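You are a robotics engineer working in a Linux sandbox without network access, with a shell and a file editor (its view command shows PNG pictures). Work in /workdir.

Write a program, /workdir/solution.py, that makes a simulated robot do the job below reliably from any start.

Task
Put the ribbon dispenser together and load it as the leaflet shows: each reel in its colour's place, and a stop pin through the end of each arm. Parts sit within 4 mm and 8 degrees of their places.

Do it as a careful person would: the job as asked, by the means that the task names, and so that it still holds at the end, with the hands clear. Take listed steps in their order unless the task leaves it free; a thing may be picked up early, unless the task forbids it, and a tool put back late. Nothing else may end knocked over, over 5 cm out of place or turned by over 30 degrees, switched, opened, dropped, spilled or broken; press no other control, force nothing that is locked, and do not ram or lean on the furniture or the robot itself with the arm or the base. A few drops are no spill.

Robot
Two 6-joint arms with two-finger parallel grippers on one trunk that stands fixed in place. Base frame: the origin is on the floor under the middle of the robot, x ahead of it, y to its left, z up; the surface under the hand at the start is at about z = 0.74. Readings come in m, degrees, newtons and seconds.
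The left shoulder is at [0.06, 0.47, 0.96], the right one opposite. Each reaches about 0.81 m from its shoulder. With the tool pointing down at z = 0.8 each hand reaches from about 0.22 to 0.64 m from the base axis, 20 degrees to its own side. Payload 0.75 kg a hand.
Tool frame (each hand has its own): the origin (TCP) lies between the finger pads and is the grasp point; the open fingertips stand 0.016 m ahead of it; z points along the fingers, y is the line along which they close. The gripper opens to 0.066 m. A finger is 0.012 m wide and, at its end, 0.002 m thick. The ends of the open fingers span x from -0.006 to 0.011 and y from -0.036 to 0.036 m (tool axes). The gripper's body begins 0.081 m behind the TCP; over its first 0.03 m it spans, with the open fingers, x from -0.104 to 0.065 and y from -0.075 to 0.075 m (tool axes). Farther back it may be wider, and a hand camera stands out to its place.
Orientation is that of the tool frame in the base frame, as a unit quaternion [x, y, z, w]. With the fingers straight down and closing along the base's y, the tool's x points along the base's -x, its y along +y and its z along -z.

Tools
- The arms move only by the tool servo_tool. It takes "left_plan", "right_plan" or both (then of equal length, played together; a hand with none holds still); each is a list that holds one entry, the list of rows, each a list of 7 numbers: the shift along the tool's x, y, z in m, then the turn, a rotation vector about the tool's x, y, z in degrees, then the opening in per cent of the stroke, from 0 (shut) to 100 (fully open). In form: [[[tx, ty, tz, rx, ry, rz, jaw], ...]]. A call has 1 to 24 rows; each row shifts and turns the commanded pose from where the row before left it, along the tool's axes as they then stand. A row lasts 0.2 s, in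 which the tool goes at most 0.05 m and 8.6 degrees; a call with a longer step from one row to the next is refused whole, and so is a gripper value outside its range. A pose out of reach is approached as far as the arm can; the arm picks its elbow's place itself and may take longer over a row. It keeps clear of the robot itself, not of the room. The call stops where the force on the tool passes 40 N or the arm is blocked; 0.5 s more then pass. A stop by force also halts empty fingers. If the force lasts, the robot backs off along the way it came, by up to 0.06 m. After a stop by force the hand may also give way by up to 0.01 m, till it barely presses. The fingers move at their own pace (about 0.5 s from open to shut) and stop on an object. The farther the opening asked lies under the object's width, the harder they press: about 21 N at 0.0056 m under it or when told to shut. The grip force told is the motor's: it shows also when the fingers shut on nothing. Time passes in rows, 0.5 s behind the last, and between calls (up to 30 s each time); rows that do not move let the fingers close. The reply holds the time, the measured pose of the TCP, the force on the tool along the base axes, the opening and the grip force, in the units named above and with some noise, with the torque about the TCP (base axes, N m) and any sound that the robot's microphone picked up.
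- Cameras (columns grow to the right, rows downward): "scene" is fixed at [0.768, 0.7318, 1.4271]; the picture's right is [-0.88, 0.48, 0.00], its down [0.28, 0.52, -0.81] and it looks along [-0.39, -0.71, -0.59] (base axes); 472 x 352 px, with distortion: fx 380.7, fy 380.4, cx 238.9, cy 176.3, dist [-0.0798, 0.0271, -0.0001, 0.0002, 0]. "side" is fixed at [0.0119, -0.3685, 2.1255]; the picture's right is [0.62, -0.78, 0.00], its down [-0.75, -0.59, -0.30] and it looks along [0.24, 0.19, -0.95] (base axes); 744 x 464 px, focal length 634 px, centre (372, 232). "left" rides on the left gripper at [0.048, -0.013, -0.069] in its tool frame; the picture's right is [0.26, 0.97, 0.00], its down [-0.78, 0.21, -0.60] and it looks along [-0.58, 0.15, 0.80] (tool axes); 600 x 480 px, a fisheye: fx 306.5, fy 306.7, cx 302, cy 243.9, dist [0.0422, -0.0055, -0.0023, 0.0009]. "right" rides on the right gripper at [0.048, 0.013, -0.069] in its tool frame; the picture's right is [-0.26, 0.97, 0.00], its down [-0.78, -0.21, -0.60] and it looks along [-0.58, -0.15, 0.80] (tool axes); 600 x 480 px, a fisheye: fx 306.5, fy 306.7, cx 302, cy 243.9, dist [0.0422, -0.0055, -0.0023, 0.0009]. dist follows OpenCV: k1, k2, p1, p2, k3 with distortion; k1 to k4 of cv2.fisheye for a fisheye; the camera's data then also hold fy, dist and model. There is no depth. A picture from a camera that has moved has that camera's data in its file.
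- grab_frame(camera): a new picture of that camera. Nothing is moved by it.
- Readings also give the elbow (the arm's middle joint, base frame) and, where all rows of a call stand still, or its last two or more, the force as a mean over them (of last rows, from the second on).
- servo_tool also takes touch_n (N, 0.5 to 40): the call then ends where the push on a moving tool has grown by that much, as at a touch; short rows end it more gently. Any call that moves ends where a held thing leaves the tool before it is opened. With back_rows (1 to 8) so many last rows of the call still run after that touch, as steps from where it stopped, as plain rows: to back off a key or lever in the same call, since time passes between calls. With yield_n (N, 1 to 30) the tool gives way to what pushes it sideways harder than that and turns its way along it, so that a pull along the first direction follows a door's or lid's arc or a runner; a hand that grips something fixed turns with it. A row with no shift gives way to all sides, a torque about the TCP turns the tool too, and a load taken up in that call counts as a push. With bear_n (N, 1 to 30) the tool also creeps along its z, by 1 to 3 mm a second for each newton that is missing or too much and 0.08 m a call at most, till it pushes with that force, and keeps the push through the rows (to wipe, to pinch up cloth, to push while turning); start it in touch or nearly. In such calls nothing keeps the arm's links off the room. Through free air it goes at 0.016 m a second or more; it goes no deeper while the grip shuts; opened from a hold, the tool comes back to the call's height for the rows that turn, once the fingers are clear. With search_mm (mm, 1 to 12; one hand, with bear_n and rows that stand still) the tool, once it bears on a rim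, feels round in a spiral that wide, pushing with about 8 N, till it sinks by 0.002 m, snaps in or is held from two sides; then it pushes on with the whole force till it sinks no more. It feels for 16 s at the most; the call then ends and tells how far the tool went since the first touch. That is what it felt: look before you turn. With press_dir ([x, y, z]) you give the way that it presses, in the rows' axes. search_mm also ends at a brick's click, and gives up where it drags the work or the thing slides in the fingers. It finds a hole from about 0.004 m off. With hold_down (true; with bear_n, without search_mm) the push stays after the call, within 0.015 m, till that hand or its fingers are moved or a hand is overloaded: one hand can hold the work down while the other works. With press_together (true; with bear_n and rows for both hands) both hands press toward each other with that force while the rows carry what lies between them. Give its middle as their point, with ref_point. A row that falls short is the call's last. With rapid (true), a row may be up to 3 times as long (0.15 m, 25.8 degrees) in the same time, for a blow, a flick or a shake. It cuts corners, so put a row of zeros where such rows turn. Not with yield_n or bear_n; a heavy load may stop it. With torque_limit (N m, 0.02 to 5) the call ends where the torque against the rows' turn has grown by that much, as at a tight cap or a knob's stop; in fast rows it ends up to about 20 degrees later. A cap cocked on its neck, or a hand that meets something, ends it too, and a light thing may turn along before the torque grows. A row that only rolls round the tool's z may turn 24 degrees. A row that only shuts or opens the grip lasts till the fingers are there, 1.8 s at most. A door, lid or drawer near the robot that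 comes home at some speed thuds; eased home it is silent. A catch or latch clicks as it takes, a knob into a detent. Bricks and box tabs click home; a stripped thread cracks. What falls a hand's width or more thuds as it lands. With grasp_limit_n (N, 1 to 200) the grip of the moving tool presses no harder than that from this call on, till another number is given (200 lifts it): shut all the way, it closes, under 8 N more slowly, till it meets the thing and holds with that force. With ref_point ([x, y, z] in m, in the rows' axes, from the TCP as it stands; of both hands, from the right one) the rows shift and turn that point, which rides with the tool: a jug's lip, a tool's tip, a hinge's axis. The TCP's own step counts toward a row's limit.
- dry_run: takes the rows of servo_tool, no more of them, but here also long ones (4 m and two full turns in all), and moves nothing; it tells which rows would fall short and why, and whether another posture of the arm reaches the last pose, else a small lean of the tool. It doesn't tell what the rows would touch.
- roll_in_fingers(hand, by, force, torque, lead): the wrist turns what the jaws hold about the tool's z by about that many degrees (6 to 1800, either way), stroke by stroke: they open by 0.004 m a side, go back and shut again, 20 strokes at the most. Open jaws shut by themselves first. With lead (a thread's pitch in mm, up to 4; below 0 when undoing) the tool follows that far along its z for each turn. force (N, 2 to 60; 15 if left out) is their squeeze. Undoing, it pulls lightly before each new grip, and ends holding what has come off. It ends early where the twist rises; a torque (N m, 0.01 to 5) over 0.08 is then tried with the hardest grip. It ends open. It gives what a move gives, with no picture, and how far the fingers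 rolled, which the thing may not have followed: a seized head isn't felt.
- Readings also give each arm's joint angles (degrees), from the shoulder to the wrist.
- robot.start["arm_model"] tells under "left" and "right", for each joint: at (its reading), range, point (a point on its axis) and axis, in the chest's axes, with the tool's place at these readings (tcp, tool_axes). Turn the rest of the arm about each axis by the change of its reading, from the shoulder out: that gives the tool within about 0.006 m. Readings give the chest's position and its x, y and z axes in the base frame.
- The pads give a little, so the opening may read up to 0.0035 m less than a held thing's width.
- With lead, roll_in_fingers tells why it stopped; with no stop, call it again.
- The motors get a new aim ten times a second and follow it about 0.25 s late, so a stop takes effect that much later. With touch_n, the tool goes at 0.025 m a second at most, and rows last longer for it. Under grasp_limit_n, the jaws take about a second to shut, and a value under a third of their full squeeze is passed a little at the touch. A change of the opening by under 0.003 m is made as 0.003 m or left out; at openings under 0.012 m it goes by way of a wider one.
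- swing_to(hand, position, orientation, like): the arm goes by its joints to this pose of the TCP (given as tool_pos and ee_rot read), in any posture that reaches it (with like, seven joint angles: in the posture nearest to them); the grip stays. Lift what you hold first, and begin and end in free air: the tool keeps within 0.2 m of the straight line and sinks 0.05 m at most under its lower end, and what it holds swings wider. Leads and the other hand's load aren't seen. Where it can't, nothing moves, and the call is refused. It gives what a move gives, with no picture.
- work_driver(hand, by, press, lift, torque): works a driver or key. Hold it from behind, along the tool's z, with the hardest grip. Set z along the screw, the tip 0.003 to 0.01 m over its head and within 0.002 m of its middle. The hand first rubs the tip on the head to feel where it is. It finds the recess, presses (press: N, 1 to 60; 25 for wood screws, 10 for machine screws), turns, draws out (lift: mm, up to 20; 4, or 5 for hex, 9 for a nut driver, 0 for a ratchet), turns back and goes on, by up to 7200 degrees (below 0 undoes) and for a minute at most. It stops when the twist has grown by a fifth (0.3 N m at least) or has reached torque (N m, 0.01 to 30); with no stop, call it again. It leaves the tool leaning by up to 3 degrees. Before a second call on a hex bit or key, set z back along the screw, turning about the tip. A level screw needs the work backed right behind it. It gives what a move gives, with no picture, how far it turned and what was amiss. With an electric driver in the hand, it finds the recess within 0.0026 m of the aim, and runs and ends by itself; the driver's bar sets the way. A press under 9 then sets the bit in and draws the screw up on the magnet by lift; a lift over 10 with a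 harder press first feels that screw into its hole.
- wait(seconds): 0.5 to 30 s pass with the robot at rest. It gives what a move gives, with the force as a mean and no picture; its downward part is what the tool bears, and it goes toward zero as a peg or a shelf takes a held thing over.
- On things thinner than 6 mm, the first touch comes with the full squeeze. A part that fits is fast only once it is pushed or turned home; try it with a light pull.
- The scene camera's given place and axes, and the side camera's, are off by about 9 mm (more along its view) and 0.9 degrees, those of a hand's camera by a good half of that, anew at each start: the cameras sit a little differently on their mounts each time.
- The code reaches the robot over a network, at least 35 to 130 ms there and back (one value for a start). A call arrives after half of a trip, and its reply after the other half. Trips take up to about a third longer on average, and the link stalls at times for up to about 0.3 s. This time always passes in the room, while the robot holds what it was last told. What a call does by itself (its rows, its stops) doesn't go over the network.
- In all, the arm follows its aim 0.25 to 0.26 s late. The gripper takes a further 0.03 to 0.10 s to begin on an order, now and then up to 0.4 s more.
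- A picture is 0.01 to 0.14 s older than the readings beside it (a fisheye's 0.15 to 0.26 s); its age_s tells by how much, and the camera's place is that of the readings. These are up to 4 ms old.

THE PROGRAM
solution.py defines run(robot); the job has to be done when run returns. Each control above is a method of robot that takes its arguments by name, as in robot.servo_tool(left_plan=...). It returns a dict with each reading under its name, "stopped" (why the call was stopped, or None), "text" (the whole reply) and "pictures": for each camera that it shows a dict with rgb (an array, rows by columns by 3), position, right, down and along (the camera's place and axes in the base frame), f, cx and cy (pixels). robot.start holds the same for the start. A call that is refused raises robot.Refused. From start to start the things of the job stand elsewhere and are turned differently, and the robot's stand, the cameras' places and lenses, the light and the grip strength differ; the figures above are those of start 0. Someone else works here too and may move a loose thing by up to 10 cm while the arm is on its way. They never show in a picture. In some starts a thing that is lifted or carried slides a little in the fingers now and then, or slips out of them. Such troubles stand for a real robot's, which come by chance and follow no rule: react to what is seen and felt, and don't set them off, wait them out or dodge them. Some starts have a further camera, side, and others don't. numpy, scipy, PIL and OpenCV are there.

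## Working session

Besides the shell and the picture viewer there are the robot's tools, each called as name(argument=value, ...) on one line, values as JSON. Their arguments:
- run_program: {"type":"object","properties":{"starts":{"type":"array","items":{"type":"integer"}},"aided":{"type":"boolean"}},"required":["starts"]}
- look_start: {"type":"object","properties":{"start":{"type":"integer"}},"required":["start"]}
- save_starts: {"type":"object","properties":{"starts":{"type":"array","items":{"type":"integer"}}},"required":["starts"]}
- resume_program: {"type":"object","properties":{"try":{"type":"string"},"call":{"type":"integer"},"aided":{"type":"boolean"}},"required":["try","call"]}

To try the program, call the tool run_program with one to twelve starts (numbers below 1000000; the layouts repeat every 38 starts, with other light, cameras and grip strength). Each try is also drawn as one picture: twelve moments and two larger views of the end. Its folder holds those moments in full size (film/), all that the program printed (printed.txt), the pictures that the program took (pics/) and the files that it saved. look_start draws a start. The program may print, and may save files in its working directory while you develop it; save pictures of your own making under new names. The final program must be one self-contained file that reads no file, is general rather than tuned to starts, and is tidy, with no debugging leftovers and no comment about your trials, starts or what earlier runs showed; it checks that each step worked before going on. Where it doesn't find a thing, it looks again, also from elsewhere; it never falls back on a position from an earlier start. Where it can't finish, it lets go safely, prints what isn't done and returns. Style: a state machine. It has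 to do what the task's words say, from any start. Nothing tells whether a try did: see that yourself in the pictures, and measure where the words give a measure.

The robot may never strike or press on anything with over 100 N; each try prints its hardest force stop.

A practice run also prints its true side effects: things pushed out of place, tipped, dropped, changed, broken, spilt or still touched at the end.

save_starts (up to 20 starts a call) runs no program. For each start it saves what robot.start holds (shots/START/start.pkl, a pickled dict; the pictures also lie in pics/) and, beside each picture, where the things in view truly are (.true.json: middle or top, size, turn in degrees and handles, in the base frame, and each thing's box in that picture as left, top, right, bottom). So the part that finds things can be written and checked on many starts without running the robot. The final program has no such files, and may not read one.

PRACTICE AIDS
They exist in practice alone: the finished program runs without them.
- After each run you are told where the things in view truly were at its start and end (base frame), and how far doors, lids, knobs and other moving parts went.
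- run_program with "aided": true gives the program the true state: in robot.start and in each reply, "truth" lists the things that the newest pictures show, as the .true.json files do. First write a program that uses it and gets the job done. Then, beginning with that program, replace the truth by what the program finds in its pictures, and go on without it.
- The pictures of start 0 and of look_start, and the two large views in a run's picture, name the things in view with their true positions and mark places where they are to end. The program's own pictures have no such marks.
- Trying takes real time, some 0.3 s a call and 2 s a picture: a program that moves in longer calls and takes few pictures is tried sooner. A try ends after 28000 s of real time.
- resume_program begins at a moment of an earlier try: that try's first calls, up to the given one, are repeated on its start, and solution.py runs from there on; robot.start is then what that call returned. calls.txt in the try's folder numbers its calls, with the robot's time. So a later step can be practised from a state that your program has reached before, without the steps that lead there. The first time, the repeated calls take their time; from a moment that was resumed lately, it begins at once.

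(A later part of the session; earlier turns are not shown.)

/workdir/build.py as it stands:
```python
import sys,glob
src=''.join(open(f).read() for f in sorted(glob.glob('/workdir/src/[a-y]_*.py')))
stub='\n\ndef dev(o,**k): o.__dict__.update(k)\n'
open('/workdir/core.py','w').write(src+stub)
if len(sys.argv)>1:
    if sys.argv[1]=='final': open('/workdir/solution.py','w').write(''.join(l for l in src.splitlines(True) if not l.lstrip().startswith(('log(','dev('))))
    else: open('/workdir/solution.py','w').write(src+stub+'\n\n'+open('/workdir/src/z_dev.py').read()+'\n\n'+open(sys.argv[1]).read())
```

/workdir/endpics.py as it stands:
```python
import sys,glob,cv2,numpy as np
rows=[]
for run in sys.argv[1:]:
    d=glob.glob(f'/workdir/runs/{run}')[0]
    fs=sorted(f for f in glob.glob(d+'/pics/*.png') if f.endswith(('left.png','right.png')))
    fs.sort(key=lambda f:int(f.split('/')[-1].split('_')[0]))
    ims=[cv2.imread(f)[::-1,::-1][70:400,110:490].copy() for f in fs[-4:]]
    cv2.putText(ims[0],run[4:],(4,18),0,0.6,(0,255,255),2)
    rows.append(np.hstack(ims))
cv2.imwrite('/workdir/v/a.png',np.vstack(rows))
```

```bash
cd /workdir && cat src/g_job.py
```

```text
# ---------------------------------------------------------------- the job

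# The leaflet's steps after the upright: the part, its rod, the side as seen from the front, and how many
# reels lie between it and the plate.
STEPS = [('cream', 'upper', -1, 0), ('teal', 'upper', 1, 0),
         ('pink', 'upper', -1, 1), ('brown', 'upper', 1, 1),
         ('first pin', 'upper', -1, 2), ('second pin', 'upper', 1, 2),
         ('yellow', 'lower', -1, 0), ('green', 'lower', 1, 0),
         ('orange', 'lower', -1, 1), ('blue', 'lower', 1, 1),
         ('red', 'lower', -1, 2), ('purple', 'lower', 1, 2),
         ('third pin', 'lower', -1, 3), ('fourth pin', 'lower', 1, 3)]
HAND_FOR = {-1: 'left', 1: 'right'}
DOWN = frame(0 * Z, -Z, Y)
# Where the left hand looks from (x, y, z, tilt, yaw); the right hand's poses mirror these.
LOOKOUTS = [(0.30, 0.30, 1.03, -10, 0), (0.45, 0.32, 1.02, -15, 15), (0.50, 0.22, 1.02, -5, -50),
            (0.38, 0.08, 1.02, -10, -10)]
PARK = (0.25, 0.42, 1.05, 0, -20)


def lookout(hand, x, y, z, tilt, yaw):
    return standing(x, SIDE[hand] * y, z, SIDE[hand] * rad(yaw)) @ turn(-Y * rad(tilt)) @ DOWN


def leaning(position, lean, toward, roll=0.0):
    """A tool pose that points down, leaning toward a heading; without roll, its camera is underneath."""
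    return standing(*position, toward) @ turn(-Y * lean) @ DOWN @ turn(Z * roll)


def reel_hold(tilt=rad(30)):
    """The tool's pose on a reel: across it, tilted; at 30 degrees its camera looks down the bore."""
    return leaning([0, 0, 0.001], tilt, 0, np.pi) @ shift([-0.004, 0, -0.010])


def pin_hold(lean, height, offset=0.005):
    """The tool's pose on a pin: its fingertips end at a height on the head, and its camera sees the shaft.

    The pin's axis passes the fingertips at an offset along the tool's x."""
    return leaning([0, 0, height], lean, 0) @ shift([-offset, 0, -0.016])


def upright_hold(lean, roll):
    """The tool's pose on the upright: astride its plate, leaning from the front."""
    return leaning(UPRIGHT_GRIP, lean, np.pi / 2, roll) @ shift(-0.004 * X)


REEL_HOLD = reel_hold()
UPRIGHT_GRIP = np.array([0, 0.004, 0.070])
SLOT_CORNER, TENON_CORNER = np.array([-PLATE_HALF, -0.03, 0]), np.array([-PLATE_HALF, -0.03, -TENON_DEPTH])
TENON_TILT = 9, 11
# The holds on a part that lies on its side, the best first. Those from right above only serve to lay it elsewhere.
SIDE_HOLDS = {REEL: [reel_hold(tilt) for tilt in rad([42, 50, 58, 75, 90])],
              PIN: [pin_hold(lean, 0.010) @ shift(0.003 * (lean > 1) * Z) for lean in rad([45, 49, 72, 90])]}


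def slant(part):
    """The angle between the fingers and the axis of the part that they hold."""
    return angle_between(part.pose[:3, 2], -Z)


def release_opening(part):
    return min(STROKE, part.shape.girth + 0.03)


def tenon_pose(mm, sideways=0, forward=0):
    """The upright's pose on the foot, with its tenon's corner some mm from the slot's and tilted by some degrees."""
    corner = SLOT_CORNER + np.array(mm) * MM
    return shift(corner) @ turn(rad([forward, -sideways, 0])) @ shift(-TENON_CORNER)


def backed(T, distance):
    return T @ shift(-distance * Z)


def raised(T, distance):
    return shift(distance * Z) @ T


def slide(start, end):
    """The poses of a flat thing that is first shifted and then turned."""
    middle = standing(*end[:3, 3], yaw_of(start))
    return line(start, middle, 0.012) + line(middle, end, 0.012, rad(5))


def probe(attempt, pitch):
    """Where to try next after some misses: twice in the middle, then along a spiral round it."""
    return pitch * np.sqrt(max(attempt - 1, 0)) * heading(2.4 * attempt)


def choose(options, merit, complaint):
    """The option of the highest merit; options that can't be done have a merit of minus infinity."""
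    merits = [merit(*option) for option in options]
    if max(merits, default=-np.inf) == -np.inf:
        raise Trouble(complaint)
    return options[int(np.argmax(merits))]


class Job:
    """The state machine. Each state is a method that gives the name of the next, or raises Trouble."""

    def __init__(self, robot):
        self.world = World()
        self.rig, self.scene = Rig(robot, self.world), Scene(self.world)
        self.arms, self.state, self.site, self.step = self.rig.arms, 'survey', None, 0
        self.placed, self.visits, self.failures = set(), Counter(), Counter()
        self.dip = 3.3

    def advance(self):
        """Runs the present state. A state that is entered too often for one step ends the job."""
        state, ending = self.state, self.state in ('give_up', 'finish')
        self.visits[self.step, state] += 1
        if self.visits[self.step, state] > (3 if ending else 40 if state in ('decide', 'recover') else 10):
            self.state = {'give_up': 'finish', 'finish': None}.get(state, 'give_up')
            return
        try:
            self.state = getattr(self, state)()
        except Trouble as trouble:
            log('TROUBLE', state, self.step, trouble)
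            print(f'In the state {state}: {trouble}.')
            self.failures[self.step, state] += 1
            for part in self.rig.slipped():
                self.lose(part)
            self.state = state if ending else 'put_down' if self.failures[self.step, state] % 4 == 0 else 'recover'

    # ------------------------------------------------------------ what comes next

    def undone(self):
        """The parts that are not in their places yet."""
        return [name for name in ['upright'] + [step[0] for step in STEPS] if name not in self.placed]

    def missing(self):
        """The parts that are still needed and whose place is not known."""
        names = ['left board', 'right board'] * (self.site is None) + ['foot', 'upright'] + self.undone()
        return [name for name in names if not self.scene.known(name)]

    def holder(self, part):
        return next((hand for hand in SIDE if part.parent is self.world.tool[hand]), None)

    def decide(self):
        if self.missing():
            return 'search'
        if self.site is None:
            self.lay_out()
        upright = self.part('upright')
        if upright.parent is not self.part('foot'):
            return 'seat_upright' if self.holder(upright) else 'place_foot'
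        self.placed.add('upright')
        if not self.undone():
            return 'inspect'
        self.step = [step[0] for step in STEPS].index(self.undone()[0])
        name, _, side, _ = STEPS[self.step]
        part = self.part(name)
        if part.parent is None:
            return 'take_pin' if part.shape is PIN else 'take_reel'
        if part.parent is upright:
            return 'press_pin' if part.shape is PIN else 'push_reel'
        if slant(part) > rad(65):
            return 'put_down'
        return 'fit_pin' if part.shape is PIN else 'thread_reel' if self.holder(part) == HAND_FOR[side] else 'hand_over'

    def lose(self, part):
        """Takes in that a part has left the fingers: it is sought in its place if it was nearly there, else below."""
        parent = self.scene.named['foot' if part.shape is UPRIGHT else 'upright']
        point = self.world.pose(part, parent)[:3, 3]
        out = min(abs(point[0]), self.rod_end())
        place = {UPRIGHT: np.eye(4), PIN: self.socket(), REEL: self.on_rod(out)}[part.shape]
        if norm(point - place[:3, 3]) < (0.004 if part.shape is REEL else 0.025):
            self.world.put(part, parent, place, spread([0.4, 0.4, 3 if part.shape.round else 0.4], [1, 1, 0.1]))
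        else:
            self.world.put(part, None, standing(*self.world.pose(part)[:2, 3], TABLE), spread(1, 1))
        part.lost = True

    def recover(self):
        for arm in self.arms.values():
            arm.leave()
        return 'decide'

    def put_down(self):
        for hand, arm in self.arms.items():
            arm.leave()
            if self.world.load(hand) is not None:
                self.set_down(hand)
        return 'decide'

    def set_down(self, hand):
        """Puts what a hand holds on a free spot of its board, turned so that it can be taken in a good hold.

        A reel that is held from the side is laid on its side, and so is a pin, as flat as the hand has room for."""
        arm, part, board = self.arms[hand], self.world.load(hand), self.where(hand + ' board')
        room = Room(self.world, hand, release_opening(part))
        if part.shape is UPRIGHT:
            tilts, again = [0], self.seating_hold()
        elif part.shape is REEL and slant(part) < rad(53):
            tilts, again = [0], REEL_HOLD
        else:
            tilts, again = [90] if part.shape is REEL else [90, 75, 65, 55], SIDE_HOLDS[part.shape][0]
        rests = [part.shape.resting(turn(Y * rad(tilt))) for tilt in tilts]

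        def merit(spot, k):
            down, later = spot @ rests[k] @ inverse(part.pose), spot @ rests[0] @ again
            ease = self.ease(hand, raised(down, 0.05), down, raised(later, 0.05), later)
            if ease == -np.inf or room.gap(arm.reach(down)) < -0.001:
                return -np.inf
            gap = min(0.014, *(room.gap(arm.reach(raised(T, 0.015))) for T in (down, later)))
            return ease + 100 * gap - abs(arm.reach(down)[5]) / 50 - 0.2 * k

        places = itertools.product(np.linspace(-0.1, 0.1, 6), (-0.07, -0.035, 0.035, 0.07), rad(np.arange(0, 360, 20)))
        options = [(board @ standing(x, y, 0, spin), k) for x, y, spin in places for k in range(len(rests))]
        spot, k = choose(options, merit, 'there is no free spot')

        def over(height):
            return raised(spot @ rests[k] @ inverse(part.pose), height)

        log('set down', part.name, tilts[k], tp(spot))
        arm.travel(over(0.04))
        self.glance(hand, part.name)
        arm.mark_exit(Z)
        arm.glide(over(0.008))
        arm.settle(over(0.008), mm=3, degrees=1.5)
        arm.glide(over(0), step=0.002, free=False)
        self.let_go(hand, spot @ rests[0])

    def let_go(self, hand, place):
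        """Opens a hand whose load rests at a place, and lifts it clear."""
        arm, part = self.arms[hand], self.world.load(hand)
        self.world.put(part, None, place, spread(0.5, [0.3, 0.3, 0.1]) + sliding(place, part.shape, 4, 3))
        arm.grip(release_opening(part))
        arm.mark_exit(Z, 0.05)
        arm.leave()

    def give_up(self):
        self.put_down()
        return 'finish'

    def finish(self):
        for hand in SIDE:
            self.park(hand)

    # ------------------------------------------------------------ looking

    def part(self, name):
        if not self.scene.known(name):
            raise Trouble(f'the {name} has not been found')
        return self.scene.named[name]

    def where(self, name):
        return self.world.pose(self.part(name))

    def glance(self, hand, *names):
        """Takes a picture and follows what it shows. Gives those of the named parts that it does not show."""
        view = self.rig.view(hand)
        self.scene.outcome = {}
        parts = [self.part(name) for name in names]
        unseen = [part for part in parts if not self.scene.refit(view, part)]
        self.scene.follow(view)
        return unseen

    def look(self, hand, *names):
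        """Checks that the named parts are where they should be. One that isn't, and isn't held, has to be sought."""
        for part in self.glance(hand, *names):
            sought = part.parent if part.shape is UPRIGHT and part.parent in self.world.parts else part
            sought.lost = self.holder(part) is None
            raise Trouble(f'the {part.name} does not show where it should be')

    def stir(self, pressed=False):
        """Takes in that the foot may have been shoved, and that the upright may rock in it, more so while pressed."""
        foot, upright = self.part('foot'), self.part('upright')
        self.world.loosen(foot, sliding(foot.pose, FOOT, 2, 1))
        if upright.parent is foot:
            self.world.put(upright, foot, np.eye(4), spread(0.15, [0.2, 1.2 if pressed else 0.4, 0.15]))

    def park(self, hand):
        arm, T = self.arms[hand], lookout(hand, *PARK)
        if norm((arm.pose - T)[:3, 3]) > 0.03:
            arm.travel(T)

    def vantage(self, hand, points, side, distance):
        """A tool pose in which a hand's camera sees some points well, from about the given side, or None."""
        mount, room, target = self.world.camera[hand].pose, Room(self.world, hand, STROKE), np.mean(points, axis=0)
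        sight = inverse(frame(mount[:3, 3], [-0.2, 0.1 * SIDE[hand], 1], Y))
        options = []
        for swing, rise, roll, further in itertools.product(rad(np.arange(-60, 61, 15)), rad([-15, 0, 12, 25, 40]),
                                                            rad([0, 45, -45, 180]), (0, 0.04, 0.09)):
            camera = leaning(target, angle_between(side, Z) - rise, bearing(-side) + swing, roll)
            options.append((-abs(swing) / 2 - abs(rise) - (rise < 0) - abs(roll) / 20 - 6 * further,
                            backed(camera, distance + further) @ sight))
        for _, T in sorted(options, key=lambda option: -option[0] - self.ease(hand, option[1])):
            joints = self.world.joints_for(hand, T, rad(5))
            if joints is not None and room.gap(joints) > 0.025:
                screens = self.world.screens(hand, camera=T @ mount)
                if not screens.hide(apply(inverse(T @ mount), points)).any():
                    return T

    def watch(self, hand, points, side, distance=0.15):
        T = self.vantage(hand, points, side, distance)
        if T is None:
            raise Trouble(f'the {hand} camera has no place to look from')
        self.arms[hand].opening = STROKE
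        self.arms[hand].travel(T)

    def ease(self, hand, *poses):
        """How far the arm stays from its limits in some poses, up to a comfortable margin."""
        joints = [self.world.joints_for(hand, T, rad(5)) for T in poses]
        if any(q is None for q in joints) or np.abs(np.diff(joints, axis=0)).max(initial=0) > rad(200):
            return -np.inf
        return min(rad(25), *map(leeway, joints))

    def survey(self):
        self.park('right')
        views = []
        for hand in SIDE:
            for place, opening in zip(LOOKOUTS, (STROKE, STROKE, STROKE, 0.03)):
                self.arms[hand].opening = opening
                self.arms[hand].travel(lookout(hand, *place))
                views.append(self.rig.view(hand))
                self.world.observe_fingers(views[-1])
                self.scene.scan(views[-1])
            self.park(hand)
        self.scene.review(views)
        self.rig.take(self.rig.reply)
        return 'decide'

    def search(self):
        """Looks for a missing part from above: where it was last seen or its like are, then farther and farther off."""
        name, world = self.missing()[0], self.world
        part = self.scene.named.get(name)
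        likes = [part] if part else [self.part(pin) for pin in PINS if name in PINS and self.scene.known(pin)]
< truncated lines 329-523 >
...0.003)
        corner = upright.pose @ shift(TENON_CORNER)
        arm.settle(at([4, 7, 3], *TENON_TILT), mm=[1.2, 2, 1.2], degrees=[1, 1, 0.7], point=corner)
        bear(at([4, 7, -2.2], *TENON_TILT), [0, 0, -1])
        bear(at([0, 7, -2.8], *TENON_TILT), [-1.5, 0, -1])
        if measure()[2] > -1.2:
            raise Trouble('the tenon missed its slot')
        bear(at([0, 7, -4], 0, TENON_TILT[1]), [-1, 0, -1])
        height = -4.5
        for _ in range(3):
            bear(at([0, 0, min(height, -4.5)], 0, TENON_TILT[1]), [0, -1, 0])
            _, gap, height, _ = measure()
            if gap < 1.3 - 0.2 * height:
                break
        for _ in range(3):
            bear(at([0, -2, -self.dip], 0, -0.5), [0, -1, 0])
            _, _, height, tilt = measure()
            if tilt < 2:
                break
        if tilt > 3.5 or height > -1:
            self.dip = np.clip(self.dip + (1.5 if height > -1 else -1.5), 2, 7)
            raise Trouble('the tenon does not come straight in its slot')
        for depth, force in ((9, 2), (20, 5), (20, 10), (20, 20)):
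            bear(at([0, 0, -depth]), [0, 0, -force])
            _, _, height, tilt = measure()
            if height < -19.2 or tilt > 3.5 or height > -2.5:
                break
        if height > -18.5:
            raise Trouble('the tenon does not go home')
        bear(at([0, 0, -20]), [0, 0, -5])
        self.world.put(upright, foot, np.eye(4), spread(0.15, 0.2))
        arm.grip(0.04)
        arm.mark_exit(-arm.pose[:3, 2], 0.06)
        arm.leave()
        self.stir()
        self.look('right', 'upright')
        return 'decide'

    # ------------------------------------------------------------ picking up

    def take(self, name, hands, holds, opening):
        """Picks a reel or a pin up, with the first of the hands and in the first of the holds that will do."""
        part, up, faces = self.part(name), self.where(name)[:3, 2], [np.eye(4)]
        up = up * np.sign(up[2])
        if up[2] < 0.45:
            up, holds = Z, SIDE_HOLDS[part.shape]
        if part.shape is REEL:
            faces.append(turn(np.pi * X))
        rooms = {hand: Room(self.world, hand, opening, ignore=[part], alone=True) for hand in hands}

        def merit(hand, k, turned):
            poses = [shift(height * up) @ self.where(name) @ turned @ holds[k] for height in (0.05, 0.012, 0)]
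            ease = self.ease(hand, *poses) if poses[0][2, 2] < -0.2 else -np.inf
            if ease == -np.inf:
                return ease
            path = [self.arms[hand].reach(T) for T in poses]
            gaps = [rooms[hand].gap(joints) for joints in path]
            cost = 2 * hands.index(hand) + 0.5 * k + 0.05 * abs(path[-1][5]) + (up is Z) * abs(poses[0][2, 1])
            ease += np.interp(min(gaps[:2]), [0, 0.009, 0.015], [-5, 0, 0.25]) - cost
            return ease if min(gaps) > (0.002 if part.shape is REEL else 0) else -np.inf

        def grasp(height):
            return shift(height * up) @ self.where(name) @ turned @ holds[k]

        turns = [face @ turn(Z * spin) for face in faces for spin in rad(np.arange(0, 360, 10))]
        options = list(itertools.product(hands, range(len(holds)), turns))
        try:
            hand, k, turned = choose(options, merit, f'the {name} is out of reach')
        except Trouble:
            part.lost = True
            raise
        arm = self.arms[hand]
        self.park(OTHER[hand])
        arm.opening = opening
        arm.travel(grasp(0.05))
        arm.mark_exit(up, -0.01)
        self.look(hand, name)
        arm.glide(grasp(0.022))
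        arm.settle(grasp(0.022), mm=2.5, degrees=3)
        arm.glide(grasp(0), step=0.005)
        arm.settle(grasp(0), mm=[1.2, 2, 1.2] if part.shape is REEL else 1.0, degrees=3, tries=5)
        self.close_on(hand, part, holds[k])
        arm.leave()
        self.look(hand, name)
        log('in hand', name, k, tp(holds[k] @ part.pose), arm.width)

    def close_on(self, hand, part, hold):
        arm = self.arms[hand]
        opening = arm.opening
        arm.grip(0)
        if not -0.005 < arm.width - part.shape.girth < 0.002:
            arm.grip(opening)
            part.lost = part.parent is None
            raise Trouble(f'the fingers missed the {part.name}')
        self.world.put(part, arm.tool, inverse(hold), spread(2, [2, 2, 0.1 if part.shape.round else 1]))

    # ------------------------------------------------------------ the reels

    def on_rod(self, out):
        """A frame on the present step's rod, in the upright's frame: some way out, z outward, y level."""
        _, rod, side, _ = STEPS[self.step]
        return frame([side * out, *RODS[rod][:2]], side * X, side * Y)

    def rod_end(self):
        return RODS[STEPS[self.step][1]][3]

    def reel_home(self):
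        """How far out on its rod the middle of the present step's reel belongs."""
        return PLATE_HALF + (STEPS[self.step][3] + 0.5) * REEL_WIDTH

    def take_reel(self):
        name, _, side, _ = STEPS[self.step]
        first = -side if self.failures[self.step, 'take_reel'] % 3 == 2 else side
        self.take(name, [HAND_FOR[first], HAND_FOR[-first]], [REEL_HOLD, reel_hold(rad(42))], STROKE)
        return 'decide'

    def hand_over(self):
        """Passes a reel to the hand on its rod's side, which takes it from behind, a quarter turn further round."""
        name, _, side, _ = STEPS[self.step]
        reel, hand = self.part(name), HAND_FOR[side]
        taker, giver = self.arms[hand], self.arms[OTHER[hand]]
        options = []
        for x, spin, quarter in itertools.product((0.04, 0.08, 0.12), rad(np.arange(-90, 91, 15)), (1, -1)):
            place = frame([self.site[0, 3] + x, 0, 0.97], -SIDE[hand] * Y, SIDE[hand] * X) @ turn(Z * spin)
            options.append((place, turn(np.pi * Y) @ turn(Z * quarter * np.pi / 2) @ REEL_HOLD))

        def merit(place, hold):
            given, taken = place @ inverse(reel.pose), place @ hold
            return (min(self.ease(giver.hand, given), self.ease(hand, place @ shift(-0.05 * Z) @ hold, taken))
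                    - 0.2 * (given[2, 2] + taken[2, 2]))

        place, hold = choose(options, merit, 'the hands can not meet')
        self.park(hand)
        giver.travel(place @ inverse(reel.pose))
        taker.opening = STROKE
        taker.travel(self.where(name) @ shift(-0.05 * Z) @ hold)
        taker.mark_exit(-place[:3, 2])
        self.look(hand, name)
        taker.glide(self.where(name) @ shift(-0.022 * Z) @ hold)
        taker.settle(self.where(name) @ shift(-0.022 * Z) @ hold, mm=2, degrees=3)
        taker.glide(self.where(name) @ hold, step=0.005)
        taker.settle(self.where(name) @ hold, mm=1.5, degrees=3, tries=3)
        self.close_on(hand, reel, REEL_HOLD)
        taker.way_out = None
        giver.mark_exit(place[:3, 2], 0.05)
        giver.grip(STROKE)
        self.park(giver.hand)
        self.look(hand, name)
        log('in hand', tp(REEL_HOLD @ reel.pose))
        return 'thread_reel'

    def thread_reel(self):
        """Lines the reel up with its rod and slides it on as far as the hand can."""
        name, _, side, _ = STEPS[self.step]
        reel, upright, hand = self.part(name), self.part('upright'), HAND_FOR[side]
        arm, start = self.arms[hand], self.rod_end() + REEL_WIDTH / 2

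        def at(out, aside=0 * Z):
            return self.where('upright') @ self.on_rod(out) @ shift(aside) @ inverse(reel.pose)

        def out():
            self.look(hand, name, 'upright')
            return side * self.world.pose(reel, upright)[0, 3]

        self.park(OTHER[hand])
        arm.travel(raised(at(start + 0.025), 0.07))
        out()
        arm.glide(at(start + 0.018))
        outward = side * self.where('upright')[:3, 0]
        arm.mark_exit(outward)
        for short in arm.line_up(lambda n: at(start + 0.003, probe(n, 0.0004)), -outward, reel.pose[:3, 3], 0.6, out):
            arm.run(0, short + 0.011)
            self.stir(pressed=True)
            reached = out()
            log('tried', tp(inverse(self.on_rod(start)) @ self.world.pose(reel, upright)))
            if reached < start - 0.004:
                break
            self.stir()
        else:
            raise Trouble(f'the {name} does not go onto its rod')
        arm.glide(at(max(self.reel_home() - 0.001, self.rod_end() - 0.06)), step=0.005, free=False)
        self.stir(pressed=True)
        self.world.put(reel, upright, self.on_rod(out()), spread([0.4, 0.4, 1.5], [1, 1, 0.1]))
        arm.grip(STROKE)
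        arm.mark_exit(unit(2 * outward + Z), 0.045)
        arm.leave()
        self.stir()
        self.look(hand, 'upright', name)
        return 'push_reel'

    def push_reel(self):
        """Pushes a reel that is not home along its rod, with the fingertips on either side of the rod."""
        name, _, side, _ = STEPS[self.step]
        reel, upright, hand = self.part(name), self.part('upright'), HAND_FOR[side]
        arm, home, out = self.arms[hand], self.reel_home(), side * reel.pose[0, 3]

        def at(out):
            return (self.where('upright') @ self.on_rod(out + REEL_WIDTH / 2) @ leaning(0 * Z, rad(50), 0, np.pi)
                    @ shift([0.001, 0, -0.016]))

        log('home?', round(home * 1000, 1), round(out * 1000, 1))
        if out < home + 0.002:
            self.placed.add(name)
            return 'decide'
        self.park(OTHER[hand])
        arm.opening = STROKE
        arm.travel(at(out + 0.025))
        arm.mark_exit(side * self.where('upright')[:3, 0], home - out + 0.005)
        arm.grip(0.026)
        arm.glide(at(home - 0.002), step=0.004, free=False)
        self.stir()
        self.world.put(reel, upright, self.on_rod(home), spread([0.4, 0.4, 2.5], [1, 1, 0.1]))
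        arm.leave()
        self.look(hand, 'upright', name)
        return 'push_reel'

    # ------------------------------------------------------------ the pins

    def socket(self):
        """The mouth of the present step's hole in the upright's frame; z points up and x to the robot's left."""
        _, rod, side, _ = STEPS[self.step]
        y, z, hole, _ = RODS[rod]
        return standing(side * hole, y, z + ROD_RADIUS, np.pi)

    def pin_tip(self):
        """Where the tip of the present step's pin is, from the mouth of its hole."""
        pin = self.world.pose(self.part(STEPS[self.step][0]), self.part('upright'))
        return apply(inverse(self.socket()) @ pin, -PIN_SHAFT * Z)

    def pin_home(self):
        return self.pin_tip()[2] < 0.003 - PIN_SHAFT

    def watch_socket(self, hand, distance):
        points = apply(self.where('upright') @ self.socket(), [[0.008 * SIDE[hand], 0, z] for z in (0.002, 0.03)])
        self.watch(hand, points, unit([-0.3, SIDE[hand], 0.6]), distance)

    def hold_for_pin(self):
        """Only the right hand reaches the pins. At a right end its fingertips have to pass down the last reel's face;
        for a left end it leans over the reels and holds the pin high up."""
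        home, side = self.where('upright') @ self.socket(), STEPS[self.step][2]

        def merit(lean, hold):
            return self.ease('right', raised(home @ hold, 0.04), home @ hold) - 0.6 * lean

        if side > 0:
            options = [(lean, pin_hold(lean, 0.007, 0.003)) for lean in rad([25, 30])]
        else:
            options = [(lean, pin_hold(lean, 0.010)) for lean in rad([28, 32, 36, 40, 44])]
        return choose(options, merit, 'the hole is out of reach')[1]

    def take_pin(self):
        self.take(STEPS[self.step][0], ['right'], [self.hold_for_pin()], 0.03)
        return 'decide'

    def fit_pin(self):
        """Lowers the pin onto its hole, changing the aim after each miss, and lets it go when it is in.

        The aim lies a little toward the rod's end: that way the upright rocks, and so gives way to the pin."""
        name, _, side, _ = STEPS[self.step]
        arm, pin, upright, socket = self.arms['right'], self.part(name), self.part('upright'), self.socket()

        def at(aside, height):
            return self.where('upright') @ socket @ shift(aside + (height + PIN_SHAFT) * Z) @ inverse(pin.pose)

        def tip():
            if side < 0:
                self.glance('right', name)
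            self.look(HAND_FOR[side], 'upright', name)
            return self.pin_tip()

        self.park('left')
        arm.travel(at(0 * Z, 0.025))
        if side < 0:
            self.watch_socket('left', 0.12)
        tip()
        arm.mark_exit(Z)
        outward, point = -0.0004 * side * X, apply(pin.pose, -PIN_SHAFT * Z)
        for short in arm.line_up(lambda n: at(outward + probe(n, 0.00025), 0.0025), -Z, point, 0.35, tip):
            arm.run(0, short + 0.006)
            self.stir(pressed=True)
            reached = tip()
            log('tried', (reached * 1000).round(2))
            if reached[2] < -0.0017 and norm(reached[:2]) < 0.002:
                break
            self.stir()
        else:
            raise Trouble(f'the {name} does not go into its hole')
        deepest = -0.012 if side > 0 else -0.0065
        for _ in range(4):
            arm.glide(at(0 * Z, max(reached[2] - 0.005, deepest)), step=0.002, free=False)
            self.stir(pressed=True)
            reached = tip()
            log('sunk', (reached * 1000).round(2), tp(inverse(socket) @ self.world.pose(pin, upright))[3:5], tp(upright.pose)[4])
            if reached[2] < 0.65 * deepest:
                break
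        if reached[2] > -0.003 or norm(reached[:2]) > 0.002:
            raise Trouble(f'the {name} has stuck')
        self.world.put(pin, upright, socket, spread([0.3, 0.3, 3], [1, 1, 0.1]))
        arm.grip(0.024)
        arm.mark_exit(unit(0.75 * Z - arm.pose[:3, 2]), 0.033)
        arm.leave()
        self.stir()
        tip()
        return 'press_pin'

    def press_pin(self):
        """Presses with the shut fingers on the head of a pin that has not dropped home."""
        name, _, side, _ = STEPS[self.step]
        if self.pin_home():
            self.placed.add(name)
            return 'decide'
        arm, pin, hold = self.arms['right'], self.part(name), self.hold_for_pin()
        tips = np.array([0.007, 0, 0.016])
        home = self.where('upright') @ self.socket() @ shift(PIN_HEAD * Z - apply(hold, tips)) @ hold
        self.park('left')
        arm.opening = 0.0
        arm.travel(raised(home, 0.025))
        arm.mark_exit(Z)
        arm.bear(home, -3 * Z, tips)
        self.stir()
        self.world.put(pin, self.part('upright'), self.socket(), spread([0.3, 0.3, 3], [1, 1, 0.1]))
        self.park(OTHER[HAND_FOR[side]])
        self.watch_socket(HAND_FOR[side], 0.16)
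        self.look(HAND_FOR[side], 'upright', name)
        return 'press_pin'


def run(robot):
    job = Job(robot)
    while job.state is not None:
        job.advance()
    print('Not in place: ' + ', '.join(job.undone()) + '.' if job.undone() else 'The dispenser is built and loaded.')
```

```bash
cd /workdir && sed -n 322,530p src/g_job.py
```

```text
        return 'decide'

    def search(self):
        """Looks for a missing part from above: where it was last seen or its like are, then farther and farther off."""
        name, world = self.missing()[0], self.world
        part = self.scene.named.get(name)
        likes = [part] if part else [self.part(pin) for pin in PINS if name in PINS and self.scene.known(pin)]
        start = np.mean([world.pose(like)[:2, 3] for like in likes] or [[0.5, -0.3 if name in PINS else 0.3]], axis=0)
        grid = np.mgrid[0.25:0.7:0.11, -0.48:0.5:0.16].reshape(2, -1).T + world.random.uniform(-0.03, 0.03, 2)
        views = {hand: deque(maxlen=4) for hand in SIDE}
        for place in [start] + sorted(grid, key=lambda place: norm(place - start)):
            hand = min(SIDE, key=lambda hand: (world.load(hand) is not None, -SIDE[hand] * place[1]))
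            if world.load(OTHER[hand]) is None:
                self.park(OTHER[hand])
            height = max(0.79, world.pose(part)[2, 3] + 0.03 if part and part.parent else 0)
            side = unit(Z + 0.3 * unit((SHOULDER[hand] - [*place, 0]) * [1, 1, 0]))
            T = self.vantage(hand, [[*place, height]], side, 0.26 if name in ('upright', 'foot') else 0.2)
            if T is None:
                continue
            self.arms[hand].opening = STROKE
            self.arms[hand].travel(T)
            views[hand].append(self.rig.view(hand))
            if part is not None and self.scene.refit(views[hand][-1], part):
                part.lost = False
            elif name in RIBBONS or name in PINS:
                self.scene.find_astray(views[hand][-1], name)
            self.scene.scan(views[hand][-1])
            self.scene.review(views[hand])
            if self.scene.known(name):
                return 'decide'
        self.visits[self.step, 'search'] += 4
        raise Trouble(f'the {name} is nowhere to be seen')

    def inspect(self):
        """Sees that all pins are still home; they keep the reels in their places."""
        for side, hand in HAND_FOR.items():
            self.park(OTHER[hand])
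            for k, (name, _, end, _) in enumerate(STEPS):
                if name in PINS and end == side:
                    self.step = k
                    self.placed.remove(name)
                    self.watch_socket(hand, 0.16)
                    self.look(hand, 'upright', name)
                    if not self.pin_home():
                        return 'decide'
                    self.placed.add(name)
        return 'finish'

    # ------------------------------------------------------------ the foot

    def lay_out(self):
        """Fences the leaflet off, and picks a site for the foot between the boards, where both hands reach."""
        left, right = (self.where(hand + ' board') for hand in SIDE)
        self.world.fences = [solid(box([apply(right, [0.19, 0, 0])[0], -0.6, TABLE], [0.95, 0.05, 1.07]))]
        x = (apply(left, [-0.15, -0.12, 0])[0] + apply(right, [-0.15, 0.12, 0])[0]) / 2 + 0.075
        low, high = (apply(T, [x - T[0, 3], s * 0.12, 0])[1] + s * 0.143 for T, s in ((right, 1), (left, -1)))
        self.site = standing(x, np.clip(0.25 * (0.35 - x), low, high), FOOT_TOP, -np.pi / 2)

    def place_foot(self):
        """Slides and turns the foot, with the fingertips in its slot, till the slot points at the robot."""
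        foot, start = self.part('foot'), self.where('foot')
        goal = FOOT.nearest(self.site, start)
        far = norm((goal - start)[:2, 3]) > 0.015
        if not far and abs(wrap(yaw_of(goal) - yaw_of(start))) < rad(8):
            return 'take_upright'
        options = []
        for hand in SIDE:
            for lean, roll in itertools.product(rad([-10, 0, 10]), (0, np.pi)):
                hold = leaning([0, 0, -0.011], lean, 0, roll) @ shift([-0.0035, 0, -0.016])
                options.append((1 - abs(lean), hand, 0.040, hold, goal))
            away = bearing(start[:3, 3] - SHOULDER[hand]) - yaw_of(start)
            for lean, roll in itertools.product(rad([15, 22, 30, 38]), rad([0, 90, -90]) if far else ()):
                hold = leaning([0, 0, -0.008], lean, away, roll) @ shift([-0.004, 0, -0.016])
                options.append((-lean / 2, hand, 0.0, hold, standing(*goal[:3, 3], yaw_of(start))))

        def merit(bonus, hand, _, hold, end):
            return bonus + self.ease(hand, *(raised(T @ hold, 0.03) for T in [start] + slide(start, end)))

        _, hand, opening, hold, end = choose(options, merit, 'the foot is out of reach')
        arm = self.arms[hand]
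        self.park(OTHER[hand])
        arm.opening = 0.04
        arm.travel(raised(start @ hold, 0.04))
        arm.mark_exit(Z)
        self.look(hand, 'foot')
        arm.opening, start = opening, self.where('foot')
        arm.glide(raised(start @ hold, 0.018))
        arm.settle(raised(start @ hold, 0.018), mm=[1.5, 1.5, 3], degrees=3)
        arm.glide(start @ hold, step=0.004, free=False)
        self.stir()
        if arm.miss(start @ hold, np.eye(4))[2] > 0.006:
            raise Trouble('the fingers missed the slot')
        beyond = end @ turn(Z * np.clip(wrap(yaw_of(end) - yaw_of(start)), -rad(4), rad(4)))
        arm.follow([arm.reach(T @ hold) for T in slide(start, beyond)], free=False)
        reached = arm.pose @ inverse(hold)
        self.world.put(foot, None, standing(*reached[:2, 3], FOOT_TOP, yaw_of(reached)),
                       standing_doubt(FOOT, 5, 3 if opening else 8))
        arm.leave()
        arm.opening = STROKE
        arm.travel(raised(arm.pose, 0.05))
        self.look(hand, 'foot')
        return 'place_foot'

    # ------------------------------------------------------------ the upright

    def seat(self):
        """Where the upright belongs: in the foot's slot, with its front toward the robot."""
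        return FOOT.nearest(self.where('foot'), self.site)

    def seating(self, hold):
        """The poses that the left hand passes as it seats the upright in some hold."""
        seat = self.seat()
        return raised(seat @ hold, 0.06), seat @ hold, seat @ tenon_pose([0, 0, 0], *TENON_TILT) @ hold

    def seating_hold(self):
        holds = [(upright_hold(lean, roll),) for lean in rad([15, 25, 35]) for roll in (0, np.pi)]
        return choose(holds, lambda hold: self.ease('left', *self.seating(hold)), 'the slot is out of reach')[0]

    def take_upright(self):
        """Grips the plate by its top, if possible so that it can be seated in the same hold.

        A hand that has to lean across the plate tips it its way as it closes."""
        arm, upright, point = self.arms['left'], self.part('upright'), UPRIGHT_GRIP
        start, room, options = self.where('upright'), Room(self.world, 'left', STROKE, ignore=[upright], alone=True), []
        for lean, roll in itertools.product(rad(np.arange(-20, 71, 5)), (0, np.pi)):
            hold = upright_hold(lean, roll)
            seating = self.ease('left', *self.seating(hold)) if lean < rad(46) else -np.inf
            for across in rad(np.arange(-30, 31, 5)):
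                bonus = -np.interp(deg(lean), [-20, 15, 35, 70], [0.06, 0, 0.035, 0.3]) - 2 * abs(across) - 0.02 * roll
                options.append((bonus, seating, shift(point) @ turn(Y * across) @ shift(-point), hold))

        def merit(bonus, seating, tip, hold):
            grasp = start @ tip @ hold
            ease = self.ease('left', backed(grasp, 0.07), grasp, raised(grasp, 0.03))
            if ease == -np.inf or room.gap(arm.reach(grasp)) < 0.005:
                return -np.inf
            return bonus + max(min(ease, seating), ease - 1.2)

        _, _, tip, hold = choose(options, merit, 'the upright is out of reach')
        log('hold', tp(tip)[4], tp(hold))
        self.park('right')
        arm.opening = STROKE
        arm.travel(backed(start @ tip @ hold, 0.07))
        arm.mark_exit(-arm.pose[:3, 2])
        self.look('left', 'upright')
        arm.glide(self.where('upright') @ tip @ hold)
        self.look('left', 'upright')
        arm.settle(self.where('upright') @ tip @ hold, mm=[3, 1, 3], degrees=2)
        stood = self.where('upright')
        self.close_on('left', upright, hold)
        arm.mark_exit(Z, 0.03)
        arm.leave()
        self.glance('left', 'upright')
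        log('in hand', tp(hold @ upright.pose), arm.width)
        if self.hangs_loosely():
            arm.glide(raised(arm.pose, min((stood - self.where('upright'))[2, 3], 0)), step=0.004, free=False)
            self.let_go('left', stood)
            raise Trouble('the upright has slid in the fingers')
        return 'seat_upright'

    def hangs_loosely(self):
        """Whether the upright has slid so far that the fingers hold it only by its top."""
        return inverse(self.part('upright').pose)[2, 3] > UPRIGHT_GRIP[2] + 0.016

    def seat_upright(self):
        """Dips a corner of the tenon into the slot, slides it against two walls, straightens it and pushes it home.

        The plate pivots in the fingers at the least push on that corner, so the hand bears down only at the end.
        The corner's dip, in mm, while it is straightened is made deeper if it comes out and shallower if it jams."""
        arm, foot, upright = self.arms['left'], self.part('foot'), self.part('upright')

        def at(*place):
            return self.seat() @ tenon_pose(*place) @ inverse(upright.pose)

        def bear(T, force):
            arm.bear(T, self.seat()[:3, :3] @ force, apply(upright.pose, TENON_CORNER))
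            self.stir()

        def measure():
            """Where the tenon's corner is from that of the slot's mouth, in mm, and its forward tilt in degrees."""
            if upright in self.glance('right', 'foot', 'upright'):
                raise Trouble('the tenon does not show')
            T = inverse(self.seat()) @ self.world.pose(upright)
            log('==', ((apply(T, TENON_CORNER) - TENON_CORNER * [1, 1, 0]) / MM).round(1), tp(T)[3:].round(1), tp(self.seat())[[0, 1, 5]])
            return *(apply(T, TENON_CORNER) - SLOT_CORNER) / MM, deg(np.arcsin(T[2, 1]))

        if any(self.world.joints_for('left', T) is None for T in self.seating(inverse(upright.pose))):
            return 'put_down'
        self.world.reframe(foot, inverse(foot.pose) @ self.seat())
        arm.travel(at([0, 0, 45]))
        unseen = self.glance('left', 'upright')
        arm.glide(at([0, 0, 18]))
        over_slot = apply(self.seat(), box([0.0095, -0.03, 0.001], [0.0096, 0.03, 0.015]))
        self.watch('right', over_slot, unit([-0.7, -0.7, 0.5]))
        if unseen:
            self.look('right', 'foot', 'upright')
        if self.hangs_loosely():
            return 'put_down'
        arm.mark_exit(Z)
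        arm.glide(at([4, 7, 9], *TENON_TILT))
        self.look('right', 'foot', 'upright')
        arm.glide(at([4, 7, 3], *TENON_TILT), step=0.003)
        corner = upright.pose @ shift(TENON_CORNER)
        arm.settle(at([4, 7, 3], *TENON_TILT), mm=[1.2, 2, 1.2], degrees=[1, 1, 0.7], point=corner)
        bear(at([4, 7, -2.2], *TENON_TILT), [0, 0, -1])
        bear(at([0, 7, -2.8], *TENON_TILT), [-1.5, 0, -1])
        if measure()[2] > -1.2:
            raise Trouble('the tenon missed its slot')
        bear(at([0, 7, -4], 0, TENON_TILT[1]), [-1, 0, -1])
```

resume_program(try="058_start386", call=517)

```text
start 386: the program ran to its end; ended at 851 s after 52 calls; force stops 0; side effects: none; picture: runs/059_start386/film.png
truly, at the start (base frame, m): dispenser foot middle [0.557, -0.001, 0.754], turned -171.0 degrees; dispenser upright middle [0.507, 0.279, 0.81], turned -90.0 degrees; ribbon reel middle [0.397, 0.365, 0.77], turned -90.0 degrees; ribbon reel middle [0.324, -0.471, 0.77], turned -88.0 degrees; ribbon reel middle [0.313, 0.278, 0.77], turned -90.0 degrees; ribbon reel middle [0.408, -0.469, 0.77], turned -88.0 degrees; ribbon reel middle [0.313, 0.192, 0.77], turned -90.0 degrees; ribbon reel middle [0.319, -0.299, 0.77], turned -88.0 degrees; ribbon reel middle [0.313, 0.364, 0.77], turned -90.0 degrees; ribbon reel middle [0.397, 0.193, 0.77], turned -90.0 degrees; ribbon reel middle [0.377, -0.391, 0.77], turned -23.0 degrees; ribbon reel middle [0.403, -0.297, 0.77], turned -88.0 degrees; stop pin middle [0.542, -0.303, 0.761], turned -88.0 degrees; stop pin middle [0.544, -0.353, 0.761], turned -88.0 degrees; stop pin middle [0.545, -0.403, 0.761], turned -88.0 degrees; stop pin middle [0.547, -0.453, 0.761], turned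 -88.0 degrees
truly, at the end (base frame, m): dispenser foot middle [0.359, 0.003, 0.754], turned -90.0 degrees; dispenser upright middle [0.359, 0.003, 0.814], turned -90.0 degrees; ribbon reel middle [0.396, 0.365, 0.77], turned -90.0 degrees; ribbon reel middle [0.324, -0.472, 0.77], turned -88.0 degrees; ribbon reel middle [0.313, 0.279, 0.77], turned -90.0 degrees; ribbon reel middle [0.407, -0.469, 0.77], turned -88.0 degrees; ribbon reel middle [0.313, 0.193, 0.77], turned -90.0 degrees; ribbon reel middle [0.318, -0.3, 0.77], turned -88.0 degrees; ribbon reel middle [0.409, 0.025, 0.855], turned 180.0 degrees; ribbon reel middle [0.41, 0.05, 0.855], turned 180.0 degrees; ribbon reel middle [0.409, -0.018, 0.855], turned 0.0 degrees; ribbon reel middle [0.409, -0.044, 0.855], turned 0.0 degrees; stop pin middle [0.409, -0.064, 0.864], turned 13.0 degrees; stop pin middle [0.544, -0.404, 0.761], turned -88.0 degrees; stop pin middle [0.546, -0.454, 0.761], turned -88.0 degrees; reel and pin board middle [0.439, -0.382, 0.749], turned -88.0 degrees
undone: ['yellow', 'green', 'orange', 'blue', 'red', 'purple', 'third pin', 'fourth pin']
```

```bash
cd /workdir && cat runs/059_start386/log.txt 2>/dev/null | cut -c1-200 | head -60; cat lg.sh st.sh
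```

```text
resume at [773.5, 0.2506, 0.4115]
/workdir/runs/058_start386/ck_773.5_0.2506_0.4114_517.pkl
STATE put_down 5 at call 518, t=774.7, cpu=1
   [519] 776.4 servo r n=5  p=[0.4089, -0.0611, 0.9236] F=[1.4, -0.1, -3.3] w=0.011  
set down second pin 75 [ 376.26 -422.07  758.      0.      0.    142.  ]
   [520] 785.3 servo r n=24  p=[0.3603, -0.4085, 0.8064] F=[-2.7, -1.9, 2.6] w=0.011  
  view 522 r second pin:0.85/26/1 orange:0.73/13/3 green:0.77/30/7 fourth pin:0.94/18/0 third pin:0.93/20/1
   [523] 788.5 servo r n=4  p=[0.3594, -0.4075, 0.7752] F=[-2.1, -2.4, 2.8] w=0.011  
   [524] 790.1 servo r n=5  p=[0.3601, -0.4094, 0.7688] F=[-2.2, -1.1, 6.5] w=0.011  
   [525] 791.6 servo r n=1 {'grasp_limit_n': 200} p=[0.3604, -0.4093, 0.7689] F=[-1.3, -0.8, 1.2] w=0.0422  
   [526] 794.0 servo r n=9  p=[0.3586, -0.4102, 0.816] F=[2.9, 2.7, -4.6] w=0.0422  
STATE take_pin 5 at call 527, t=795.1, cpu=5
   [528] 796.8 servo r n=4  p=[0.3556, -0.4071, 0.8181] F=[-0.2, 0.0, -3.5] w=0.03  
  view 530 r second pin:0.78/30/2 second pin:0.76/30/2 orange:1.00/7/2 green:0.79/31/5 fourth pin:0.92/18/0 third pin:0.88/19/0
   [531] 799.8 servo r n=3  p=[0.3556, -0.407, 0.7919] F=[-3.7, -1.6, 2.5] w=0.03  
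   [532] 801.5 servo r n=5  p=[0.3567, -0.4046, 0.7696] F=[-1.2, -2.0, 3.1] w=0.03  
   [533] 802.5 servo r n=2  p=[0.358, -0.4058, 0.7695] F=[-3.8, 0.4, 6.2] w=0.03  
    trim [ 0.44  1.42  1.04 -0.26 -0.    0.23] -> [-0.77  1.27 -0.24 -0.23 -0.18  0.13]
   [534] 803.5 servo r n=2  p=[0.3584, -0.406, 0.7694] F=[-0.9, -2.5, 4.7] w=0.0302  
    trim [-0.77  1.27 -0.24 -0.23 -0.18  0.13] -> [-0.99  1.39 -0.63  0.24 -0.43 -0.41]
   [535] 804.6 servo r n=2  p=[0.358, -0.406, 0.7694] F=[0.5, -1.0, 6.0] w=0.03  
    trim [-0.99  1.39 -0.63  0.24 -0.43 -0.41] -> [-0.77  1.14 -0.33  0.37 -0.48 -0.25]
   [536] 805.7 servo r n=2  p=[0.3576, -0.4061, 0.7695] F=[1.0, -1.4, 2.3] w=0.0302  
    trim [-0.77  1.14 -0.33  0.37 -0.48 -0.25] -> [-0.66  0.77 -0.13  0.65 -0.4  -0.11]
   [537] 806.7 servo r n=1 {'grasp_limit_n': 200} p=[0.3572, -0.4049, 0.7694] F=[1.3, -1.0, 3.3] w=0.0108  
   [538] 808.8 servo r n=7  p=[0.3548, -0.4059, 0.8063] F=[1.6, 1.0, -4.9] w=0.0108  
in hand second pin 0 [-1.3  -0.14 -0.6   0.22 -0.37 -0.  ] 0.0108
STATE fit_pin 5 at call 541, t=811.5, cpu=6
  view 540 r second pin:0.89/27/1 orange:0.71/20/2 green:0.75/28/2 fourth pin:0.97/18/1 third pin:0.96/9/0
   [542] 817.2 servo r n=24  p=[0.3649, -0.1474, 0.8874] F=[-3.8, -3.3, -0.3] w=0.0108  
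   [543] 819.2 servo r n=7  p=[0.4111, -0.0728, 0.9234] F=[-3.8, -2.5, 1.0] w=0.0108  
  view 545 r upright:0.86/26/3 second pin:0.86/28/3 brown:0.84/28/1 teal:0.70/10/2 blue:0.84/21/4
   [546] 823.3 servo r n=8  p=[0.4111, -0.0718, 0.9042] F=[0.4, 0.3, 2.4] w=0.0108  
    lined [0.55 0.23 0.7 ] [ 0.65 -0.29  1.49]
  view 548 r foot:1.00/5/2 upright:0.68/30/2 second pin:0.76/26/7 second pin:0.82/25/1 foot:0.56/5/0 brown:0.80/23/1 blue:0.72/3/0
   [549] 827.5 servo r n=9  p=[0.4104, -0.0732, 0.9039] F=[1.0, 0.1, 2.0] w=0.0106  
    lined [1.28 1.06 0.72] [1.3  0.24 1.59]
  view 551 r foot:0.93/5/4 upright:0.78/30/1 second pin:0.76/26/3 second pin:0.78/25/0 foot:0.85/5/1 brown:0.85/22/1 blue:0.72/3/0
   [552] 831.6 servo r n=9  p=[0.4105, -0.0714, 0.904] F=[0.9, 0.7, 2.5] w=0.011  
    lined [ 1.24 -0.74  0.61] [ 1.65 -0.04  1.71]
  view 554 r foot:0.78/5/1 foot:1.00/5/1 upright:0.81/29/0 second pin:0.79/28/1 second pin:0.79/28/0 foot:0.78/5/1 brown:0.83/23/0 blue:0.56/3/0
   [555] 835.8 servo r n=9  p=[0.4124, -0.0727, 0.9046] F=[-0.5, -0.7, 2.5] w=0.011  
    lined [ 0.34 -0.07  0.35] [1.4  0.12 1.65]
  view 557 r foot:0.92/5/8 upright:0.73/31/1 second pin:0.72/28/0 second pin:0.72/28/0 foot:0.38/5/0 brown:0.80/23/1 blue:0.65/3/0
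   [558] 839.2 servo r n=5  p=[0.4114, -0.0715, 0.8989] F=[2.6, -0.2, 2.1] w=0.011  
tried [ 0.18  0.08 -3.64]
  view 560 r foot:0.96/6/0 upright:0.76/29/0 second pin:0.71/23/1 second pin:0.76/24/2 foot:0.32/6/1 brown:0.85/20/0
   [561] 842.3 servo r n=3  p=[0.411, -0.0727, 0.893] F=[1.7, 0.6, 2.8] w=0.011  
sunk [ 0.2   0.13 -8.61] [0.17 0.15] 0.47
  view 563 r foot:1.00/6/0 upright:0.86/29/1 second pin:0.82/21/1 foot:0.79/6/3 brown:0.76/17/0
   [564] 845.1 servo r n=1 {'grasp_limit_n': 200} p=[0.409, -0.0716, 0.8908] F=[0.3, -1.1, 1.6] w=0.0241  
   [565] 847.0 servo r n=6  p=[0.407, -0.0868, 0.9191] F=[4.6, 2.8, -3.8] w=0.0241  
STATE press_pin 5 at call 568, t=849.9, cpu=10
STATE take_reel 6 at call 569, t=851.0, cpu=10
  view 567 r foot:0.83/6/0 foot:0.83/6/0 upright:0.72/27/7 second pin:1.00/19/3 brown:0.81/23/1 teal:0.74/10/1 cream:0.64/6/0 pink:0.74/6/0 first pin:0.50/8/1 blue:0.83/10/1
PARTS red [312. 279. 770.]; cream [408.  24. 855.]; yellow [396. 366. 771.]; blue [312. 193. 770.]; pink [408.  49. 855.]; purple [ 316. -299.  771.]; brown [407. -44. 855.]; teal [408. -20. 855.]; gr
offsets [array([ 0.33, -0.21, -0.06, -1.67,  0.3 , -1.33]), array([ 0.12,  0.26, -0.22, -0.59,  0.65,  1.37])]
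d=$(ls -d /workdir/runs/$1* | tail -1)
grep -v '^   \[' $d/log.txt | grep -v '^PARTS\|^resume\|^/workdir\|^offsets' | cut -c1-${2:-170}
# status of runs: ./st.sh 033 034 ...
for n in "$@"; do for d in /workdir/runs/$n*; do
echo "$(basename $d): $(grep STATE $d/log.txt | tail -1 | cut -c7-) | $(awk '/^STATE/{c=$6} /^TROUBLE|Error/{sub("TROUBLE ","");print c $0}' $d/log.txt | cut -c1-90 | tr '\n' ';' | cut -c1-${W:-500})"
done; done
```

resume_program(try="058_start386", call=318)

```text
start 386: the program ran to its end; ended at 631 s after 80 calls; force stops 0; side effects: none; picture: runs/060_start386/film.png
truly, at the start (base frame, m): dispenser foot middle [0.557, -0.001, 0.754], turned -171.0 degrees; dispenser upright middle [0.507, 0.279, 0.81], turned -90.0 degrees; ribbon reel middle [0.397, 0.365, 0.77], turned -90.0 degrees; ribbon reel middle [0.324, -0.471, 0.77], turned -88.0 degrees; ribbon reel middle [0.313, 0.278, 0.77], turned -90.0 degrees; ribbon reel middle [0.408, -0.469, 0.77], turned -88.0 degrees; ribbon reel middle [0.313, 0.192, 0.77], turned -90.0 degrees; ribbon reel middle [0.319, -0.299, 0.77], turned -88.0 degrees; ribbon reel middle [0.313, 0.364, 0.77], turned -90.0 degrees; ribbon reel middle [0.397, 0.193, 0.77], turned -90.0 degrees; ribbon reel middle [0.377, -0.391, 0.77], turned -23.0 degrees; ribbon reel middle [0.403, -0.297, 0.77], turned -88.0 degrees; stop pin middle [0.542, -0.303, 0.761], turned -88.0 degrees; stop pin middle [0.544, -0.353, 0.761], turned -88.0 degrees; stop pin middle [0.545, -0.403, 0.761], turned -88.0 degrees; stop pin middle [0.547, -0.453, 0.761], turned -88.0 degrees
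truly, at the end (base frame, m): dispenser foot middle [0.359, 0.002, 0.754], turned -90.0 degrees; dispenser upright middle [0.359, 0.002, 0.814], turned -90.0 degrees; ribbon reel middle [0.396, 0.365, 0.77], turned -90.0 degrees; ribbon reel middle [0.324, -0.471, 0.77], turned -88.0 degrees; ribbon reel middle [0.313, 0.279, 0.77], turned -90.0 degrees; ribbon reel middle [0.408, -0.469, 0.77], turned -88.0 degrees; ribbon reel middle [0.313, 0.193, 0.77], turned -90.0 degrees; ribbon reel middle [0.319, -0.299, 0.77], turned -88.0 degrees; ribbon reel middle [0.409, 0.024, 0.855], turned 180.0 degrees; ribbon reel middle [0.409, 0.049, 0.855], turned 180.0 degrees; ribbon reel middle [0.408, -0.02, 0.855], turned 0.0 degrees; ribbon reel middle [0.408, -0.045, 0.855], turned 0.0 degrees; stop pin middle [0.408, -0.066, 0.864], turned 31.0 degrees; stop pin middle [0.545, -0.403, 0.761], turned -88.0 degrees; stop pin middle [0.547, -0.453, 0.761], turned -88.0 degrees; reel and pin board middle [0.439, -0.382, 0.749], turned -88.0 degrees
undone: ['yellow', 'green', 'orange', 'blue', 'red', 'purple', 'third pin', 'fourth pin']
```

```bash
cd /workdir && ./lg.sh 060 | grep -v "view\|lined" | head -40; python3 build.py exp.py && python3 -c "import solution" && tail -3 solution.py; rm -rf /tmp/src_060; cp -r src /tmp/src_060; python3 endpics.py 058_start384 058_start393 058_start394
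```

```text
STATE take_pin 5 at call 319, t=519.8, cpu=1
    trim [-1.    0.3  -0.25 -0.11 -0.36 -0.12] -> [-1.28 -1.31 -0.65 -0.08  0.26  0.22]
    trim [-1.28 -1.31 -0.65 -0.08  0.26  0.22] -> [-1.27  0.08 -0.14 -0.69  0.63  0.34]
    trim [-1.27  0.08 -0.14 -0.69  0.63  0.34] -> [ 0.01 -0.3  -0.29 -0.6   1.05  0.05]
in hand second pin 0 [-1.11 -0.36  1.83 -0.53  0.47 -0.  ] 0.011
STATE fit_pin 5 at call 335, t=547.7, cpu=2
tried [ 0.71  0.49 -0.26]
tried [-0.4  -0.07 -4.17]
sunk [-0.   -0.07 -9.97] [-0.25  0.51] 0.27
STATE press_pin 5 at call 397, t=630.0, cpu=9
STATE take_reel 6 at call 398, t=631.1, cpu=9

def run(robot):
    job=load(robot); drive(job)
```

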